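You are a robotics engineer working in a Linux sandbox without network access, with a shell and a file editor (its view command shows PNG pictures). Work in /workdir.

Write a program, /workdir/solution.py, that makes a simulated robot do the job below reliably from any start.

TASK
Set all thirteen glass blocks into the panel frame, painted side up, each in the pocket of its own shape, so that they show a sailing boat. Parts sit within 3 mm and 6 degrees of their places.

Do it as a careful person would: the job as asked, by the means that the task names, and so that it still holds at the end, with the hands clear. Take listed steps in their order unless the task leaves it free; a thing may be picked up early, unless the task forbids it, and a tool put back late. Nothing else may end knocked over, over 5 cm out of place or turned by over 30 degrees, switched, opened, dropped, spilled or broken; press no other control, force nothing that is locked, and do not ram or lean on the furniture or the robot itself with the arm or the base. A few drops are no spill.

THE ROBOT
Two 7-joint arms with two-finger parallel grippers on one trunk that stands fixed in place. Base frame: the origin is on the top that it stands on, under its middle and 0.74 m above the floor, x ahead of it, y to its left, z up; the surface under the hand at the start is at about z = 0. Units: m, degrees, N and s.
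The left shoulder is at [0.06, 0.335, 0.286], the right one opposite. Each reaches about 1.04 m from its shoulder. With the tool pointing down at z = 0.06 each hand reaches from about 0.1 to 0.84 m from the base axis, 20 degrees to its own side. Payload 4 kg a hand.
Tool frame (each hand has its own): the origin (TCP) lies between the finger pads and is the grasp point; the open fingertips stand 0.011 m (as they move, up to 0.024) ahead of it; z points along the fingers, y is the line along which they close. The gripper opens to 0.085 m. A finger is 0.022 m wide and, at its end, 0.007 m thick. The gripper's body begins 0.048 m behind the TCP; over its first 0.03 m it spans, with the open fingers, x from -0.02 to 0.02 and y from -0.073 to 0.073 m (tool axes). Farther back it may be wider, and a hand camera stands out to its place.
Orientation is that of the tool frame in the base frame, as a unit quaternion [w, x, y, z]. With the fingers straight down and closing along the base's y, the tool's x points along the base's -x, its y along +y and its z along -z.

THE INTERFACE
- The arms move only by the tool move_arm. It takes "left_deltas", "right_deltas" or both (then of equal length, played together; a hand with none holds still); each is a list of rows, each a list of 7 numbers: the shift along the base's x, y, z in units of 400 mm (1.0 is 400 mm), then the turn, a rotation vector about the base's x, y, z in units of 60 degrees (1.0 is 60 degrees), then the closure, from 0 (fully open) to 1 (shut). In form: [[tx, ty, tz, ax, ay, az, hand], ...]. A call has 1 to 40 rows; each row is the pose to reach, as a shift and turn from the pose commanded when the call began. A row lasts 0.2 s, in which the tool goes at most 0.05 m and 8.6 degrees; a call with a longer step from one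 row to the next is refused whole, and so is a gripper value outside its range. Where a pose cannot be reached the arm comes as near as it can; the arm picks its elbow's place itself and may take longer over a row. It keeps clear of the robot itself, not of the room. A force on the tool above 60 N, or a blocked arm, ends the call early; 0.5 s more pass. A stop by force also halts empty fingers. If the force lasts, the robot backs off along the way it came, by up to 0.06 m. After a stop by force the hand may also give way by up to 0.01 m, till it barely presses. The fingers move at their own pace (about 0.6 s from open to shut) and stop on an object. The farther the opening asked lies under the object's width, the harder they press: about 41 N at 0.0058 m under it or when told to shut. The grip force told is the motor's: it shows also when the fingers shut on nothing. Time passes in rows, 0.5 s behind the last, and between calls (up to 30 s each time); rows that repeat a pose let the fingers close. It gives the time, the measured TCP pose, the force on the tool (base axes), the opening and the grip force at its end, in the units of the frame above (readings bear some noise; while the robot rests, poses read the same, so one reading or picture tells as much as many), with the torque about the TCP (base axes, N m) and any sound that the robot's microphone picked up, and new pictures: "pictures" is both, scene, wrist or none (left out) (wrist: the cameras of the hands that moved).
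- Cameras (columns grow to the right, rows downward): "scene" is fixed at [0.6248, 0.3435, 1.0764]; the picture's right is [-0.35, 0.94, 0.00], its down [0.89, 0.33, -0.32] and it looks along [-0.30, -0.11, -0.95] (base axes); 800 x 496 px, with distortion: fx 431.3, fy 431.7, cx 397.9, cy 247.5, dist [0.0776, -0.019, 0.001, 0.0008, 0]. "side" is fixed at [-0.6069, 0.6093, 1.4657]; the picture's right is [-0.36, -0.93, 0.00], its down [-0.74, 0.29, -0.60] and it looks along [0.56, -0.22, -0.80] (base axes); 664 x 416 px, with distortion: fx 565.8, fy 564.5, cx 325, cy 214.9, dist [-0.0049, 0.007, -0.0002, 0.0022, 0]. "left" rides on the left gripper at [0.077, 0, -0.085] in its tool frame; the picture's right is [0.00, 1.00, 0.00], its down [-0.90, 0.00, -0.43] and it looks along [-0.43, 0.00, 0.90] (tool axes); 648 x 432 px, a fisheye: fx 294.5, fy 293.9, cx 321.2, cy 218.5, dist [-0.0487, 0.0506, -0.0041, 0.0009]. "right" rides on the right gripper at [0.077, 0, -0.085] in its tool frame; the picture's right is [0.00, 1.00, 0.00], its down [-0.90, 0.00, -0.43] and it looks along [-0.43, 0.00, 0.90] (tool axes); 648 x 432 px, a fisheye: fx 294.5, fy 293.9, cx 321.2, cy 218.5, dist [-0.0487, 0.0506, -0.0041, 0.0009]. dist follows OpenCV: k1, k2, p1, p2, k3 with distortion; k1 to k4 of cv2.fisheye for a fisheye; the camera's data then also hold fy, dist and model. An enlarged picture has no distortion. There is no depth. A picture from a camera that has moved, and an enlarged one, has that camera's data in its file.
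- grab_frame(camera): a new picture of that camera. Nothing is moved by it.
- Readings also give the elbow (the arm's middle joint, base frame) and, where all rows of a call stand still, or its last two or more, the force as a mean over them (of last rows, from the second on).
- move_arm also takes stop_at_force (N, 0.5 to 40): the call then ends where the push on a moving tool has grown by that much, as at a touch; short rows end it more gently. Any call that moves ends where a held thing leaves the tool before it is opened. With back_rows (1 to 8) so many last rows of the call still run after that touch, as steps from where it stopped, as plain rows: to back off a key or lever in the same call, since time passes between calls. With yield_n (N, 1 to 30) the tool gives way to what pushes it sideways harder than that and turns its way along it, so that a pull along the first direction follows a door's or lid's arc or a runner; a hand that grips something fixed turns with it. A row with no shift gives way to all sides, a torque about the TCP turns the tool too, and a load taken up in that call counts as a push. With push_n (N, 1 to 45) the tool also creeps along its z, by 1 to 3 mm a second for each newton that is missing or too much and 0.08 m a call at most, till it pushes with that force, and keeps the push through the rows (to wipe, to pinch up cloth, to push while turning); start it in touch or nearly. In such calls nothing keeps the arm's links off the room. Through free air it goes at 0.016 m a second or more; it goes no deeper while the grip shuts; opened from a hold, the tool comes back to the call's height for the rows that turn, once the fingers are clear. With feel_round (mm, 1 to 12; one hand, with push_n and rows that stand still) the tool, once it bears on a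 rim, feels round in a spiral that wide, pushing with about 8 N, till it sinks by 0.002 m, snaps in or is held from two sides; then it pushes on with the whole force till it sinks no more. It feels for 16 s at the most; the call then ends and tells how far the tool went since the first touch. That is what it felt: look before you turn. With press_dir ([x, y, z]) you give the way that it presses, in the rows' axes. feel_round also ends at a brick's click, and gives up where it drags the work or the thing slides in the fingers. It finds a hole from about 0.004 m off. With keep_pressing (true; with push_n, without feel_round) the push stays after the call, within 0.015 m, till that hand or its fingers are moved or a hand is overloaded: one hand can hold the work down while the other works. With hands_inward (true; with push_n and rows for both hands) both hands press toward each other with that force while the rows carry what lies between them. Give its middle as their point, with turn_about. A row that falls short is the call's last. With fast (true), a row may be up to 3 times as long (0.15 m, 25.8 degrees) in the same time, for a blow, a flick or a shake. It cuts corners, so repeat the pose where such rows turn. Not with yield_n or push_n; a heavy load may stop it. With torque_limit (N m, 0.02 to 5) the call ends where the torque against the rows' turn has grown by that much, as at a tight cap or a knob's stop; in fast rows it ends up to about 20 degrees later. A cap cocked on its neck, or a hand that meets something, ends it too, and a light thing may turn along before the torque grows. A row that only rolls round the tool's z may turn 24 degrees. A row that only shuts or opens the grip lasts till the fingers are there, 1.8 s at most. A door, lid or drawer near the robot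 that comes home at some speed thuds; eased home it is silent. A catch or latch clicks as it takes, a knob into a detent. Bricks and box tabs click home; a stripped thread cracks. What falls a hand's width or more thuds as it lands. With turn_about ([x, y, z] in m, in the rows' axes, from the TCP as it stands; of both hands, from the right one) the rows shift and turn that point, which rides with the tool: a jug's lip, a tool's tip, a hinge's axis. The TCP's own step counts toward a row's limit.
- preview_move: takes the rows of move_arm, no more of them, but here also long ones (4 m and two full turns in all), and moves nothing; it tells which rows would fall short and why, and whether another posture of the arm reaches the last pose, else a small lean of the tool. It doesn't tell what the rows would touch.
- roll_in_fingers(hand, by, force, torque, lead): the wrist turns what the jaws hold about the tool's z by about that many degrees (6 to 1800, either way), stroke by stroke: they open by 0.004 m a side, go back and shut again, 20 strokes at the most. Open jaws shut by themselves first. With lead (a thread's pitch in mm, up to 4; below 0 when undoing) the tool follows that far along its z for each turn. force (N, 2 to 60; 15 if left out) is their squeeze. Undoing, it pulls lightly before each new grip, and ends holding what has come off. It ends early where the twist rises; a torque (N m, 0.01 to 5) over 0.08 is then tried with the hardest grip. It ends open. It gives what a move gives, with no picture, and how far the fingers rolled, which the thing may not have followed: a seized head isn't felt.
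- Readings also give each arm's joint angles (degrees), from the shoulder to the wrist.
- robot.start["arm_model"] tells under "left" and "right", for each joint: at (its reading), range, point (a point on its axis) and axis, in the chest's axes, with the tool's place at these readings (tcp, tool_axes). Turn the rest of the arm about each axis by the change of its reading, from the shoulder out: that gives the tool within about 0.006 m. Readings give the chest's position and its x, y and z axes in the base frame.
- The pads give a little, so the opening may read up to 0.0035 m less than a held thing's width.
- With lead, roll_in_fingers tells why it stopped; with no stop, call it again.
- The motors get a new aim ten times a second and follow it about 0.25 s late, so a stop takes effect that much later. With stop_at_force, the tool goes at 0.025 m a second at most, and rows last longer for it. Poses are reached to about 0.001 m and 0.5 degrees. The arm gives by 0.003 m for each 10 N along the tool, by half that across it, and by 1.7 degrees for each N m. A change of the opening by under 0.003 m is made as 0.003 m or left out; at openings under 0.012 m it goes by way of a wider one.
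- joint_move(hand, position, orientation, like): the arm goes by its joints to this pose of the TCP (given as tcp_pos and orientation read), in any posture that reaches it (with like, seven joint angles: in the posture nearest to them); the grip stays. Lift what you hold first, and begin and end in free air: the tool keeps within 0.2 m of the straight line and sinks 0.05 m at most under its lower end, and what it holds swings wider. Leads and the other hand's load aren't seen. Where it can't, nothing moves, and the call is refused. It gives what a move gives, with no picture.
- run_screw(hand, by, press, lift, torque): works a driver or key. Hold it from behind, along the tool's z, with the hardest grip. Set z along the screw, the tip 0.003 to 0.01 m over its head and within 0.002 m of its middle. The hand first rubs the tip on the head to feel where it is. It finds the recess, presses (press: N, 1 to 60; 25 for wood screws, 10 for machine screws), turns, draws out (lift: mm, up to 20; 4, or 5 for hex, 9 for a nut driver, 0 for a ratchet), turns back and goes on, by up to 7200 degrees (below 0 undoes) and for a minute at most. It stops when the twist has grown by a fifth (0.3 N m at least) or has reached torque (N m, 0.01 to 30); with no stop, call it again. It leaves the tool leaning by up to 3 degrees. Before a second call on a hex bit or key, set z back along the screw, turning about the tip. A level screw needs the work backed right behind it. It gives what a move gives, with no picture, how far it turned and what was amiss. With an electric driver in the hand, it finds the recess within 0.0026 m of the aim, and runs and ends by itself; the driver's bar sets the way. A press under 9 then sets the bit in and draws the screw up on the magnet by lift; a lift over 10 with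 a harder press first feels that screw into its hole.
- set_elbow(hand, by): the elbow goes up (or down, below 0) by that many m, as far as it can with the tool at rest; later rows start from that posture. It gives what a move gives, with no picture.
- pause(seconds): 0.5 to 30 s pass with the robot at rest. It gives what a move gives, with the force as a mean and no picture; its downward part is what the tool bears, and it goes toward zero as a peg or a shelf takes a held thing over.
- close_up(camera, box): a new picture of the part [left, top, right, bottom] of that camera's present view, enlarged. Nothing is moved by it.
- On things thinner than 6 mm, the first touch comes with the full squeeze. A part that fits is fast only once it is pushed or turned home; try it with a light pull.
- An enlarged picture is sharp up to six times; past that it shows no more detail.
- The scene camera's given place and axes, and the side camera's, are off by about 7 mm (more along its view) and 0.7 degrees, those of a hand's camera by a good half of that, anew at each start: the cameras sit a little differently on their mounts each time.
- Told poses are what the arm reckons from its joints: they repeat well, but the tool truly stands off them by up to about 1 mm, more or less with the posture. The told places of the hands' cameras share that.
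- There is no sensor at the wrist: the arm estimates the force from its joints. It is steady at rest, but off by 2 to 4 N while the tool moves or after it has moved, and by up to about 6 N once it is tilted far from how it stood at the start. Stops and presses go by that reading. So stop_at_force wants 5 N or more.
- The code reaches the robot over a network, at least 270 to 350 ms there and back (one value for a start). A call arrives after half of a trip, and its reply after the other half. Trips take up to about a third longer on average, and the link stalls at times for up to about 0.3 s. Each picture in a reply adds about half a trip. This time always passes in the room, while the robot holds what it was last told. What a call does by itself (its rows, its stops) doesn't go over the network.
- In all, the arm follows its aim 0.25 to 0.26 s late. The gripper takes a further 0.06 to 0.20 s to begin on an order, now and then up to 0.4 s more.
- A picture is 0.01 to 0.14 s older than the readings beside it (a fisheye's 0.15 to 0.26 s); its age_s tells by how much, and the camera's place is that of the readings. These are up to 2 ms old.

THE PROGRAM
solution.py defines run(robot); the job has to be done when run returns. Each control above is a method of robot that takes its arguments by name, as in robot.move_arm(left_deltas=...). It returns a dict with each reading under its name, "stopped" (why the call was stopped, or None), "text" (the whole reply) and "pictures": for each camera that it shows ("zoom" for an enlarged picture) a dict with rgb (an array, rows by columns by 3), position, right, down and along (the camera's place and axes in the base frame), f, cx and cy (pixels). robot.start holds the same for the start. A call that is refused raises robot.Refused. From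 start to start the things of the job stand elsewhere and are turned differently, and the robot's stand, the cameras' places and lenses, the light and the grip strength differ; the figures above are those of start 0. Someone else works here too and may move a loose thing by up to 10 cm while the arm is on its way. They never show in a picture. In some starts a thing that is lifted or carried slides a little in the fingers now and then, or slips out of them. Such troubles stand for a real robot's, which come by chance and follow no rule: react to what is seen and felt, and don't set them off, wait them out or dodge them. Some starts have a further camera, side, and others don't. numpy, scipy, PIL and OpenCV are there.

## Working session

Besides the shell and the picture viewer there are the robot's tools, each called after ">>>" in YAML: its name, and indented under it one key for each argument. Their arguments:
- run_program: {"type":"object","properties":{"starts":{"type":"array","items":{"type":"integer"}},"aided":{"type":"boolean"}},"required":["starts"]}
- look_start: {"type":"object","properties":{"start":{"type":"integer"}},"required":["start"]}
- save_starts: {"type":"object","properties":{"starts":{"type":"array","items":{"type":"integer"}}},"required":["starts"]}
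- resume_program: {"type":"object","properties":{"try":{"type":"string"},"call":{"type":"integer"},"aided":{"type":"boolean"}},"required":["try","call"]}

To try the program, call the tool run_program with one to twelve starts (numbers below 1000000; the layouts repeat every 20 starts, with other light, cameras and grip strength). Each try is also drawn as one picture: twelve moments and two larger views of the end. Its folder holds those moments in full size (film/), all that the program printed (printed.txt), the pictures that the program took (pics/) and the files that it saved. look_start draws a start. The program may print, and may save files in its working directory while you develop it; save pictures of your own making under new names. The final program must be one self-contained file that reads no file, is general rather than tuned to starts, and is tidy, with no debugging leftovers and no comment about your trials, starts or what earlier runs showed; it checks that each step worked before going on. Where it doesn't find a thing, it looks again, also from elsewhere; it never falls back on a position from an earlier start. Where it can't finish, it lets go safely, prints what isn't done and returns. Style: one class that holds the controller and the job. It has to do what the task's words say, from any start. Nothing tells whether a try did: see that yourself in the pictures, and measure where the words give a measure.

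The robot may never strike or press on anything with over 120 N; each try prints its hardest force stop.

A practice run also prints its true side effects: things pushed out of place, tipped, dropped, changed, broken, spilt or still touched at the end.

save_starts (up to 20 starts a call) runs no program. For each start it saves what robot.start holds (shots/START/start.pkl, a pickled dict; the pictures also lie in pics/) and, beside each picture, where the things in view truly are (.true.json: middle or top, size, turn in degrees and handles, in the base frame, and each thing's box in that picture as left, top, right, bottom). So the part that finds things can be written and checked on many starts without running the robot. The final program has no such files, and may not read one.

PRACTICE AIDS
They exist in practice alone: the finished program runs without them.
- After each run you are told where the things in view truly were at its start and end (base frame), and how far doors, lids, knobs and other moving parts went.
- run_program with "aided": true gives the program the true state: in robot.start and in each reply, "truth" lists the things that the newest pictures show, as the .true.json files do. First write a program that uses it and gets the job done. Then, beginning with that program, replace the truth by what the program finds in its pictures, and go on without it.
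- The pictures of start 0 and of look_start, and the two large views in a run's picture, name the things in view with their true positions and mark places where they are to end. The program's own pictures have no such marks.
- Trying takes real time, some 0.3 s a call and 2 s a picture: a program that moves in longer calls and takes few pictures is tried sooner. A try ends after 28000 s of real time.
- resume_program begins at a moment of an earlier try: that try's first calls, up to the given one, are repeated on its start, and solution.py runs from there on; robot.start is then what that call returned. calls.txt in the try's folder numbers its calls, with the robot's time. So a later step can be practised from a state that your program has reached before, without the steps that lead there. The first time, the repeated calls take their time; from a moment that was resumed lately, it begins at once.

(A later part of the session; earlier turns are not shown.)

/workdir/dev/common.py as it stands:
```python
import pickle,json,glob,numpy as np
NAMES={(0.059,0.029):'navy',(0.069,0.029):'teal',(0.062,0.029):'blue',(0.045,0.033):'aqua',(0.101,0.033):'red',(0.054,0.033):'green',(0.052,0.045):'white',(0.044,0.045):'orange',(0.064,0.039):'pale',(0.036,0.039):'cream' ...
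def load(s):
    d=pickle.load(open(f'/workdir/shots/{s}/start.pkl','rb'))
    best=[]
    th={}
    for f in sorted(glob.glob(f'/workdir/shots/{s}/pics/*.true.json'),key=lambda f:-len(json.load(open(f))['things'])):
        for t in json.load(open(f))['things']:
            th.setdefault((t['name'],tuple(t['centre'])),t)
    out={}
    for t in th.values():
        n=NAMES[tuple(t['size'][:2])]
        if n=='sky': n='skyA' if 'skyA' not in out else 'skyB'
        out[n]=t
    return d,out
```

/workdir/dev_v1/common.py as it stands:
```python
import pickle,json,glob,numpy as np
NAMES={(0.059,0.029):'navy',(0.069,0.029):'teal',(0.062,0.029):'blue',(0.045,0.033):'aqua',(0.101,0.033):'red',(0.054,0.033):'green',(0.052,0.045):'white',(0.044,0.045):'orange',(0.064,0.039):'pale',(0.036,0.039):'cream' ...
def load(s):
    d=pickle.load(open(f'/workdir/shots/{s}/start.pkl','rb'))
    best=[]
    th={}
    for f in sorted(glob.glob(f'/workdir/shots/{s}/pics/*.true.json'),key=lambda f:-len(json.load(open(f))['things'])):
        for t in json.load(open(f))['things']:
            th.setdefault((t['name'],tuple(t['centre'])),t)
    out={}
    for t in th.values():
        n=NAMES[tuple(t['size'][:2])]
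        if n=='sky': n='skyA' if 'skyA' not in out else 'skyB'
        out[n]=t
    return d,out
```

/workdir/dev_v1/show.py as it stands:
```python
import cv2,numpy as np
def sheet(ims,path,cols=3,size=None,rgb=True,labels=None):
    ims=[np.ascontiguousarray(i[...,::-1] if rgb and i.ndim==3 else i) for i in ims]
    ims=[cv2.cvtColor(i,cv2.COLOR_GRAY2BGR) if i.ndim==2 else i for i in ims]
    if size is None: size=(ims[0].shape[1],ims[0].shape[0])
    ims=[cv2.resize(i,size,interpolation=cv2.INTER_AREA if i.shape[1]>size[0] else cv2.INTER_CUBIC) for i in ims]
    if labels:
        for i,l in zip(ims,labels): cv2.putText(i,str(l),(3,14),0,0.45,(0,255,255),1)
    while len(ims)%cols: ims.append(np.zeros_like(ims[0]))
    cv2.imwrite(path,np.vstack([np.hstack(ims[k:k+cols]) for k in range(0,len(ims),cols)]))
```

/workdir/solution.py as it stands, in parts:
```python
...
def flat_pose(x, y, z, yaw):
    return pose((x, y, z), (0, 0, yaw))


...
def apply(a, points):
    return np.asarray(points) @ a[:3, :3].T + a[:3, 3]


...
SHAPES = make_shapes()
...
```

>>> run_program:
  starts: [226,227,228,229,230,231,232,233]

```text
start 226: the program ran to its end; ended at 528 s after 254 calls; force stops 0; side effects: none; picture: runs/024_start226/film.png
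truly, at the start (base frame, m): panel frame middle [0.401, -0.017, 0.008], turned 0.0 degrees; blue glass block middle [0.127, -0.149, 0.011], turned 73.0 degrees; teal glass block middle [0.163, -0.032, 0.011], turned 82.0 degrees; blue glass block middle [0.059, -0.23, 0.011], turned 7.0 degrees; teal glass block middle [0.485, 0.284, 0.011], turned -178.0 degrees; red glass block middle [0.317, 0.174, 0.011], turned 10.0 degrees; green glass block middle [0.39, -0.232, 0.011], turned -58.0 degrees; blue glass block middle [0.047, 0.217, 0.011], turned 18.0 degrees; white glass block middle [0.246, -0.229, 0.011], turned -46.0 degrees; orange glass block middle [0.138, 0.122, 0.011], turned -74.0 degrees; blue glass block middle [0.396, -0.325, 0.011], turned -127.0 degrees; blue glass block middle [0.258, -0.314, 0.011], turned -34.0 degrees; cream glass block middle [0.206, 0.148, 0.011], turned -62.0 degrees; yellow glass block middle [0.303, 0.331, 0.011], turned 25.0 degrees
truly, at the end (base frame, m): panel frame middle [0.401, -0.017, 0.008], turned 0.0 degrees; blue glass block middle [0.333, -0.095, 0.018], turned 0.0 degrees; teal glass block middle [0.399, -0.094, 0.018], turned 0.0 degrees; blue glass block middle [0.469, -0.094, 0.018], turned 0.0 degrees; teal glass block middle [0.326, -0.051, 0.018], turned 0.0 degrees; red glass block middle [0.399, -0.05, 0.018], turned 0.0 degrees; green glass block middle [0.473, -0.05, 0.018], turned 0.0 degrees; blue glass block middle [0.326, 0.0, 0.018], turned 0.0 degrees; white glass block middle [0.372, 0.001, 0.018], turned 0.0 degrees; orange glass block middle [0.434, 0.001, 0.018], turned 0.0 degrees; blue glass block middle [0.477, 0.002, 0.018], turned 0.0 degrees; blue glass block middle [0.334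, 0.055, 0.018], turned 0.0 degrees; cream glass block middle [0.385, 0.056, 0.018], turned 0.0 degrees; yellow glass block middle [0.458, 0.056, 0.018], turned 0.0 degrees
All thirteen blocks sit in their pockets.

start 227: the program ran to its end; ended at 597 s after 270 calls; force stops 0; side effects: none; picture: runs/024_start227/film.png
truly, at the start (base frame, m): panel frame middle [0.31, 0.07, 0.008], turned -90.0 degrees; blue glass block middle [0.369, -0.194, 0.011], turned 118.0 degrees; teal glass block middle [0.512, 0.314, 0.011], turned -142.0 degrees; blue glass block middle [0.135, -0.219, 0.011], turned 17.0 degrees; teal glass block middle [0.192, 0.403, 0.011], turned 69.0 degrees; red glass block middle [0.487, 0.117, 0.011], turned 46.0 degrees; green glass block middle [0.236, -0.132, 0.011], turned 173.0 degrees; blue glass block middle [0.279, 0.348, 0.011], turned 39.0 degrees; white glass block middle [0.547, -0.1, 0.011], turned 74.0 degrees; orange glass block middle [0.176, 0.231, 0.011], turned -156.0 degrees; blue glass block middle [0.04, -0.141, 0.011], turned 13.0 degrees; blue glass block middle [0.473, -0.037, 0.011], turned 71.0 degrees; cream glass block middle [0.306, 0.259, 0.011], turned 149.0 degrees; yellow glass block middle [0.107, 0.04, 0.011], turned 6.0 degrees
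truly, at the end (base frame, m): panel frame middle [0.31, 0.07, 0.008], turned -90.0 degrees; blue glass block middle [0.232, 0.139, 0.018], turned -90.0 degrees; teal glass block middle [0.232, 0.072, 0.018], turned -90.0 degrees; blue glass block middle [0.232, 0.003, 0.018], turned -90.0 degrees; teal glass block middle [0.275, 0.145, 0.018], turned -90.0 degrees; red glass block middle [0.276, 0.073, 0.018], turned -90.0 degrees; green glass block middle [0.276, -0.002, 0.018], turned -90.0 degrees; blue glass block middle [0.328, 0.146, 0.018], turned -90.0 degrees; white glass block middle [0.328, 0.1, 0.018], turned -90.0 degrees; orange glass block middle [0.328, 0.039, 0.018], turned -90.0 degrees; blue glass block middle [0.328, -0.005, 0.018], turned -90.0 degrees; blue glass block middle [0.383, 0.137, 0.018], turned -91.0 degrees; cream glass block middle [0.383, 0.085, 0.018], turned -90.0 degrees; yellow glass block middle [0.383, 0.014, 0.018], turned -90.0 degrees
All thirteen blocks sit in their pockets.

start 228: the program ran to its end; ended at 483 s after 228 calls; force stops 0; side effects: none; picture: runs/024_start228/film.png
truly, at the start (base frame, m): panel frame middle [0.323, -0.126, 0.008], turned -91.0 degrees; blue glass block middle [0.59, -0.084, 0.011], turned 72.0 degrees; teal glass block middle [0.171, 0.098, 0.011], turned -49.0 degrees; blue glass block middle [0.249, -0.302, 0.011], turned -81.0 degrees; teal glass block middle [0.17, -0.048, 0.011], turned -109.0 degrees; red glass block middle [0.396, 0.081, 0.011], turned 152.0 degrees; green glass block middle [0.118, -0.219, 0.011], turned 139.0 degrees; blue glass block middle [0.529, -0.205, 0.011], turned -115.0 degrees; white glass block middle [0.484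, -0.323, 0.011], turned 113.0 degrees; orange glass block middle [0.323, 0.184, 0.011], turned -159.0 degrees; blue glass block middle [0.251, -0.393, 0.011], turned 74.0 degrees; blue glass block middle [0.34, -0.33, 0.011], turned -4.0 degrees; cream glass block middle [0.222, 0.226, 0.011], turned 25.0 degrees; yellow glass block middle [0.461, 0.193, 0.011], turned 20.0 degrees
truly, at the end (base frame, m): panel frame middle [0.323, -0.126, 0.008], turned -91.0 degrees; blue glass block middle [0.246, -0.057, 0.018], turned -91.0 degrees; teal glass block middle [0.245, -0.122, 0.018], turned -91.0 degrees; blue glass block middle [0.244, -0.193, 0.018], turned -91.0 degrees; teal glass block middle [0.29, -0.051, 0.018], turned -91.0 degrees; red glass block middle [0.289, -0.124, 0.018], turned -90.0 degrees; green glass block middle [0.287, -0.197, 0.018], turned -91.0 degrees; blue glass block middle [0.342, -0.051, 0.018], turned -91.0 degrees; white glass block middle [0.341, -0.097, 0.018], turned -91.0 degrees; orange glass block middle [0.341, -0.159, 0.018], turned -91.0 degrees; blue glass block middle [0.339, -0.202, 0.018], turned -91.0 degrees; blue glass block middle [0.397, -0.061, 0.018], turned -91.0 degrees; cream glass block middle [0.396, -0.112, 0.018], turned -91.0 degrees; yellow glass block middle [0.395, -0.185, 0.018], turned 89.0 degrees
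All thirteen blocks sit in their pockets.

start 229: the program ran to its end; ended at 548 s after 246 calls; force stops 0; side effects: none; picture: runs/024_start229/film.png
truly, at the start (base frame, m): panel frame middle [0.375, 0.29, 0.008], turned -135.0 degrees; blue glass block middle [0.184, 0.188, 0.011], turned -64.0 degrees; teal glass block middle [0.604, 0.463, 0.011], turned 70.0 degrees; blue glass block middle [0.274, 0.423, 0.011], turned -154.0 degrees; teal glass block middle [0.615, 0.15, 0.011], turned -52.0 degrees; red glass block middle [0.648, 0.21, 0.011], turned 124.0 degrees; green glass block middle [0.206, 0.091, 0.011], turned 147.0 degrees; blue glass block middle [0.525, 0.397, 0.011], turned 36.0 degrees; white glass block middle [0.366, -0.073, 0.011], turned 13.0 degrees; orange glass block middle [0.604, 0.312, 0.011], turned -90.0 degrees; blue glass block middle [0.527, 0.091, 0.011], turned -39.0 degrees; blue glass block middle [0.291, 0.138, 0.011], turned -16.0 degrees; cream glass block middle [0.517, 0.199, 0.011], turned 95.0 degrees; yellow glass block middle [0.473, 0.524, 0.011], turned 176.0 degrees
truly, at the end (base frame, m): panel frame middle [0.375, 0.29, 0.008], turned -135.0 degrees; blue glass block middle [0.369, 0.394, 0.018], turned -135.0 degrees; teal glass block middle [0.322, 0.347, 0.018], turned -135.0 degrees; blue glass block middle [0.272, 0.298, 0.018], turned -135.0 degrees; teal glass block middle [0.405, 0.367, 0.018], turned -135.0 degrees; red glass block middle [0.353, 0.316, 0.018], turned -135.0 degrees; green glass block middle [0.301, 0.263, 0.018], turned -135.0 degrees; blue glass block middle [0.441, 0.331, 0.018], turned -135.0 degrees; white glass block middle [0.408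, 0.298, 0.018], turned -135.0 degrees; orange glass block middle [0.365, 0.254, 0.018], turned -135.0 degrees; blue glass block middle [0.334, 0.224, 0.018], turned -135.0 degrees; blue glass block middle [0.474, 0.286, 0.018], turned -135.0 degrees; cream glass block middle [0.438, 0.25, 0.018], turned -135.0 degrees; yellow glass block middle [0.386, 0.198, 0.018], turned -135.0 degrees
The blue block slipped out of the fingers.
All thirteen blocks sit in their pockets.

start 230: the program ran to its end; ended at 492 s after 243 calls; force stops 0; side effects: none; picture: runs/024_start230/film.png
truly, at the start (base frame, m): panel frame middle [0.426, 0.277, 0.008], turned -129.0 degrees; blue glass block middle [0.414, -0.015, 0.011], turned -113.0 degrees; teal glass block middle [0.402, 0.48, 0.011], turned 44.0 degrees; blue glass block middle [0.315, 0.111, 0.011], turned -120.0 degrees; teal glass block middle [0.648, 0.213, 0.011], turned 4.0 degrees; red glass block middle [0.506, 0.066, 0.011], turned -150.0 degrees; green glass block middle [0.186, 0.04, 0.011], turned -39.0 degrees; blue glass block middle [0.252, 0.35, 0.011], turned 47.0 degrees; white glass block middle [0.267, -0.002, 0.011], turned -98.0 degrees; orange glass block middle [0.521, 0.601, 0.011], turned -147.0 degrees; blue glass block middle [0.115, 0.237, 0.011], turned -61.0 degrees; blue glass block middle [0.248, 0.2, 0.011], turned -136.0 degrees; cream glass block middle [0.495, 0.468, 0.011], turned -113.0 degrees; yellow glass block middle [0.741, 0.296, 0.011], turned -147.0 degrees
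truly, at the end (base frame, m): panel frame middle [0.426, 0.277, 0.008], turned -129.0 degrees; blue glass block middle [0.408, 0.379, 0.018], turned -128.0 degrees; teal glass block middle [0.367, 0.328, 0.018], turned -129.0 degrees; blue glass block middle [0.324, 0.273, 0.018], turned -129.0 degrees; teal glass block middle [0.447, 0.356, 0.018], turned -129.0 degrees; red glass block middle [0.401, 0.3, 0.018], turned -129.0 degrees; green glass block middle [0.355, 0.242, 0.018], turned -129.0 degrees; blue glass block middle [0.487, 0.325, 0.018], turned -129.0 degrees; white glass block middle [0.459, 0.289, 0.018], turned -129.0 degrees; orange glass block middle [0.421, 0.24, 0.018], turned -129.0 degrees; blue glass block middle [0.393, 0.206, 0.018], turned -128.0 degrees; blue glass block middle [0.524, 0.283, 0.018], turned -129.0 degrees; cream glass block middle [0.493, 0.243, 0.018], turned -128.0 degrees; yellow glass block middle [0.448, 0.187, 0.018], turned -128.0 degrees
All thirteen blocks sit in their pockets.

start 231: the program ran to its end; ended at 491 s after 233 calls; force stops 0; side effects: none; picture: runs/024_start231/film.png
truly, at the start (base frame, m): panel frame middle [0.31, -0.03, 0.008], turned -90.0 degrees; blue glass block middle [0.523, -0.365, 0.011], turned 146.0 degrees; teal glass block middle [0.453, 0.231, 0.011], turned 134.0 degrees; blue glass block middle [0.343, -0.22, 0.011], turned -56.0 degrees; teal glass block middle [0.575, 0.102, 0.011], turned -121.0 degrees; red glass block middle [0.316, 0.412, 0.011], turned 141.0 degrees; green glass block middle [0.132, -0.068, 0.011], turned 41.0 degrees; blue glass block middle [0.047, 0.236, 0.011], turned -106.0 degrees; white glass block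 middle [0.421, -0.216, 0.011], turned 67.0 degrees; orange glass block middle [0.129, 0.061, 0.011], turned -18.0 degrees; blue glass block middle [0.027, -0.244, 0.011], turned 3.0 degrees; blue glass block middle [0.522, 0.003, 0.011], turned -45.0 degrees; cream glass block middle [0.244, 0.243, 0.011], turned -10.0 degrees; yellow glass block middle [0.297, 0.152, 0.011], turned 42.0 degrees
truly, at the end (base frame, m): panel frame middle [0.31, -0.03, 0.008], turned -90.0 degrees; blue glass block middle [0.232, 0.039, 0.018], turned -90.0 degrees; teal glass block middle [0.232, -0.027, 0.018], turned -90.0 degrees; blue glass block middle [0.232, -0.097, 0.018], turned -90.0 degrees; teal glass block middle [0.276, 0.046, 0.018], turned -90.0 degrees; red glass block middle [0.276, -0.027, 0.018], turned -90.0 degrees; green glass block middle [0.276, -0.102, 0.018], turned -90.0 degrees; blue glass block middle [0.328, 0.046, 0.018], turned -90.0 degrees; white glass block middle [0.328, 0.0, 0.018], turned -90.0 degrees; orange glass block middle [0.328, -0.061, 0.018], turned -90.0 degrees; blue glass block middle [0.328, -0.105, 0.018], turned -90.0 degrees; blue glass block middle [0.383, 0.036, 0.018], turned -90.0 degrees; cream glass block middle [0.384, -0.015, 0.018], turned -90.0 degrees; yellow glass block middle [0.383, -0.087, 0.018], turned 90.0 degrees
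All thirteen blocks sit in their pockets.

start 232: the program ran to its end; ended at 527 s after 241 calls; force stops 0; side effects: none; picture: runs/024_start232/film.png
truly, at the start (base frame, m): panel frame middle [0.382, 0.287, 0.008], turned -138.0 degrees; blue glass block middle [0.363, -0.121, 0.011], turned -109.0 degrees; teal glass block middle [0.471, 0.445, 0.011], turned 132.0 degrees; blue glass block middle [0.105, 0.228, 0.011], turned -135.0 degrees; teal glass block middle [0.652, 0.472, 0.011], turned -39.0 degrees; red glass block middle [0.681, 0.254, 0.011], turned 63.0 degrees; green glass block middle [0.195, 0.036, 0.011], turned -67.0 degrees; blue glass block middle [0.592, 0.187, 0.011], turned 164.0 degrees; white glass block middle [0.465, 0.045, 0.011], turned -102.0 degrees; orange glass block middle [0.49, 0.534, 0.011], turned 44.0 degrees; blue glass block middle [0.495, 0.128, 0.011], turned 144.0 degrees; blue glass block middle [0.216, 0.133, 0.011], turned -85.0 degrees; cream glass block middle [0.573, 0.379, 0.011], turned 106.0 degrees; yellow glass block middle [0.731, 0.542, 0.011], turned 4.0 degrees
truly, at the end (base frame, m): panel frame middle [0.382, 0.287, 0.008], turned -138.0 degrees; blue glass block middle [0.38, 0.39, 0.018], turned -138.0 degrees; teal glass block middle [0.332, 0.347, 0.018], turned -138.0 degrees; blue glass block middle [0.279, 0.301, 0.018], turned -138.0 degrees; teal glass block middle [0.416, 0.363, 0.018], turned -138.0 degrees; red glass block middle [0.361, 0.314, 0.018], turned -138.0 degrees; green glass block middle [0.306, 0.264, 0.018], turned -138.0 degrees; blue glass block middle [0.45, 0.324, 0.018], turned -138.0 degrees; white glass block middle [0.416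, 0.293, 0.018], turned -138.0 degrees; orange glass block middle [0.37, 0.252, 0.018], turned -138.0 degrees; blue glass block middle [0.337, 0.223, 0.018], turned -138.0 degrees; blue glass block middle [0.48, 0.277, 0.018], turned -138.0 degrees; cream glass block middle [0.443, 0.243, 0.018], turned -138.0 degrees; yellow glass block middle [0.389, 0.195, 0.018], turned 42.0 degrees
All thirteen blocks sit in their pockets.

start 233: the program ran to its end; ended at 471 s after 231 calls; force stops 0; side effects: none; picture: runs/024_start233/film.png
truly, at the start (base frame, m): panel frame middle [0.35, 0.096, 0.008], turned -136.0 degrees; blue glass block middle [0.085, -0.083, 0.011], turned -49.0 degrees; teal glass block middle [0.158, 0.17, 0.011], turned 106.0 degrees; blue glass block middle [0.137, 0.058, 0.011], turned -176.0 degrees; teal glass block middle [0.688, 0.053, 0.011], turned 180.0 degrees; red glass block middle [0.705, 0.255, 0.011], turned 147.0 degrees; green glass block middle [0.288, -0.265, 0.011], turned 165.0 degrees; blue glass block middle [0.491, 0.374, 0.011], turned -56.0 degrees; white glass block middle [0.312, -0.125, 0.011], turned -157.0 degrees; orange glass block middle [0.545, 0.054, 0.011], turned 151.0 degrees; blue glass block middle [0.203, -0.058, 0.011], turned -39.0 degrees; blue glass block middle [0.369, -0.21, 0.011], turned 48.0 degrees; cream glass block middle [0.541, 0.213, 0.011], turned -71.0 degrees; yellow glass block middle [0.363, 0.432, 0.011], turned -115.0 degrees
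truly, at the end (base frame, m): panel frame middle [0.35, 0.096, 0.008], turned -136.0 degrees; blue glass block middle [0.345, 0.2, 0.018], turned -136.0 degrees; teal glass block middle [0.298, 0.154, 0.018], turned -136.0 degrees; blue glass block middle [0.247, 0.106, 0.018], turned -136.0 degrees; teal glass block middle [0.38, 0.172, 0.018], turned -136.0 degrees; red glass block middle [0.328, 0.122, 0.018], turned -136.0 degrees; green glass block middle [0.274, 0.071, 0.018], turned -137.0 degrees; blue glass block middle [0.417, 0.135, 0.018], turned -137.0 degrees; white glass block middle [0.383, 0.104, 0.018], turned -136.0 degrees; orange glass block middle [0.339, 0.061, 0.018], turned -136.0 degrees; blue glass block middle [0.307, 0.031, 0.018], turned -136.0 degrees; blue glass block middle [0.448, 0.089, 0.018], turned -136.0 degrees; cream glass block middle [0.411, 0.054, 0.018], turned -137.0 degrees; yellow glass block middle [0.359, 0.003, 0.018], turned -136.0 degrees
The green block slipped out of the fingers.
All thirteen blocks sit in their pockets.
```

```bash
cd /workdir/dev; export OMP_NUM_THREADS=1; cat > meas.py <<'E'
from lib import *
from PIL import Image
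D={
214:"432 446 55|458 345 495 399 535 456 417 365 458 424 501 486 375 394 400 432 435 483 461 518 335 433 364 475 405 535",
215:"413 328 -48|310 326 353 277 401 225 337 362 386 307 436 252 375 396 406 362 448 317 477 284 423 426 457 388 505 335",
216:"330 -61 -87|249 4 252 -62 255 -132 293 13 296 -60 299 -135 344 15 347 -31 349 -92 351 -136 400 9 402 -43 406 -115",
217:"310 -30 -90|232 39 231 -28 232 -97 277 46 276 -26 276 -101 328 45 329 0 329 -62 328 -105 383 37 383 -14 383 -87",
218:"310 140 99|398 83 387 150 377 218 356 70 344 142 333 216 305 62 297 108 287 168 281 211 249 63 241 112 228 185",
219:"433 205 -134|425 309 379 262 331 211 461 283 411 231 359 178 499 246 466 213 424 169 394 138 532 202 497 165 446 113",
220:"417 171 -134|409 275 363 227 314 177 446 249 395 197 343 145 482 213 450 180 408 136 378 104 516 168 481 132 430 79",
221:"310 70 -90|231 139 232 72 232 2 276 145 276 72 276 -1 328 145 329 100 328 39 328 -5 383 136 382 87 383 13",
222:"320 -15 -89|241 53 243 -14 244 -84 285 60 286 -13 288 -86 337 61 337 15 339 -46 340 -89 392 54 393 3 395 -70",
223:"310 70 -90|232 139 232 73 232 3 276 146 276 72 276 -1 328 146 328 100 328 39 328 -5 383 137 383 86 383 13",
224:"493 14 -97|425 93 415 27 407 -42 469 94 459 22 449 -52 520 87 515 41 506 -20 501 -63 574 71 568 20 558 -52",
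225:"206 -27 -67|108 6 133 -55 160 -120 145 30 174 -39 203 -107 194 49 211 6 234 -50 252 -90 247 62 267 16 295 -52",
226:"401 -17 0|333 -95 399 -94 469 -94 326 -51 399 -50 473 -50 326 0 372 1 434 1 477 2 334 55 385 56 458 56",
227:"310 70 -90|232 139 232 72 232 3 275 145 276 73 276 -2 328 146 328 100 328 39 328 -5 383 137 383 85 383 14",
228:"323 -126 -91|246 -57 245 -122 244 -193 290 -51 289 -124 287 -197 342 -51 341 -97 341 -159 339 -202 397 -61 396 -112 395 -185",
229:"375 290 -135|369 394 322 347 272 298 405 367 353 316 301 263 441 331 408 298 365 254 334 224 474 286 438 250 386 198",
230:"426 277 -129|408 379 367 328 324 273 447 356 401 300 355 242 487 325 459 289 421 240 393 206 524 283 493 243 448 187",
231:"310 -30 -90|232 39 232 -27 232 -97 276 46 276 -27 276 -102 328 46 328 0 328 -61 328 -105 383 36 384 -15 383 -87",
232:"382 287 -138|380 390 332 347 279 301 416 363 361 314 306 264 450 324 416 293 370 252 337 223 480 277 443 243 389 195",
233:"350 96 -136|345 200 298 154 247 106 380 172 328 122 274 71 417 135 383 104 339 61 307 31 448 89 411 54 359 3"}
C=np.array([apply(s.seat,np.r_[(s.body.min(0)+s.body.max(0))/2,0]) for s in SHAPES.values()])
w={}
for s,t in D.items():
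    f,b=(np.array(x.split(),float) for x in t.split('|'))
    w[s]=round(float(np.linalg.norm(apply(flat_pose(f[0]/1e3,f[1]/1e3,0,np.radians(f[2])),C)[:,:2]*1e3-b.reshape(-1,2),axis=1).max()),1)
print(w,max(w.values()))
print(sorted(os.listdir('/workdir/runs/024_start233/pics'))[-12:])
ims=[]
for s in D:
    d=glob.glob('/workdir/runs/02[34]_start%d'%s)[0]
    ims.append(np.array(Image.open(sorted(glob.glob(d+'/pics/*zoom*.png'))[-5]).convert('RGB')))
sheet(ims,'/tmp/a.png',cols=5,size=(260,240),labels=list(D))
E
python3 meas.py; cmp /workdir/solution.py /workdir/runs/024_start233/solution.py && echo same; cp /workdir/solution.py v6/solution_final.py
```

```text
{214: 1.5, 215: 1.3, 216: 1.5, 217: 1.4, 218: 1.4, 219: 1.0, 220: 1.7, 221: 1.7, 222: 1.4, 223: 0.7, 224: 1.7, 225: 1.3, 226: 1.3, 227: 1.2, 228: 1.3, 229: 0.9, 230: 1.4, 231: 1.2, 232: 1.3, 233: 1.4} 1.7
['263_zoom.json', '263_zoom.png', '264_zoom.json', '264_zoom.png', '265_zoom.json', '265_zoom.png', '266_zoom.json', '266_zoom.png', '268_zoom.json', '268_zoom.png', '270_zoom.json', '270_zoom.png']
same
```

View /tmp/a.png

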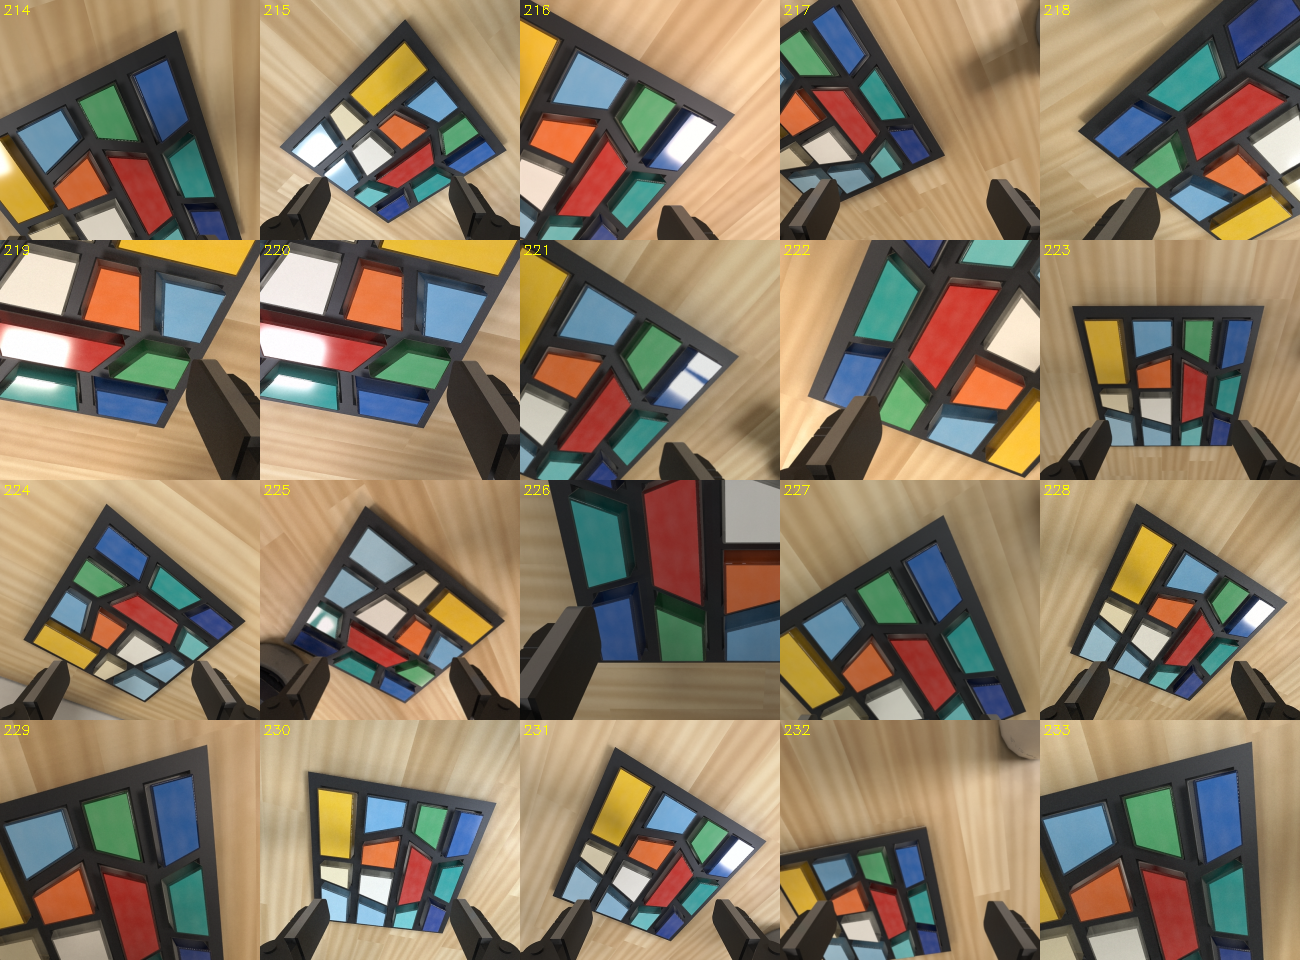

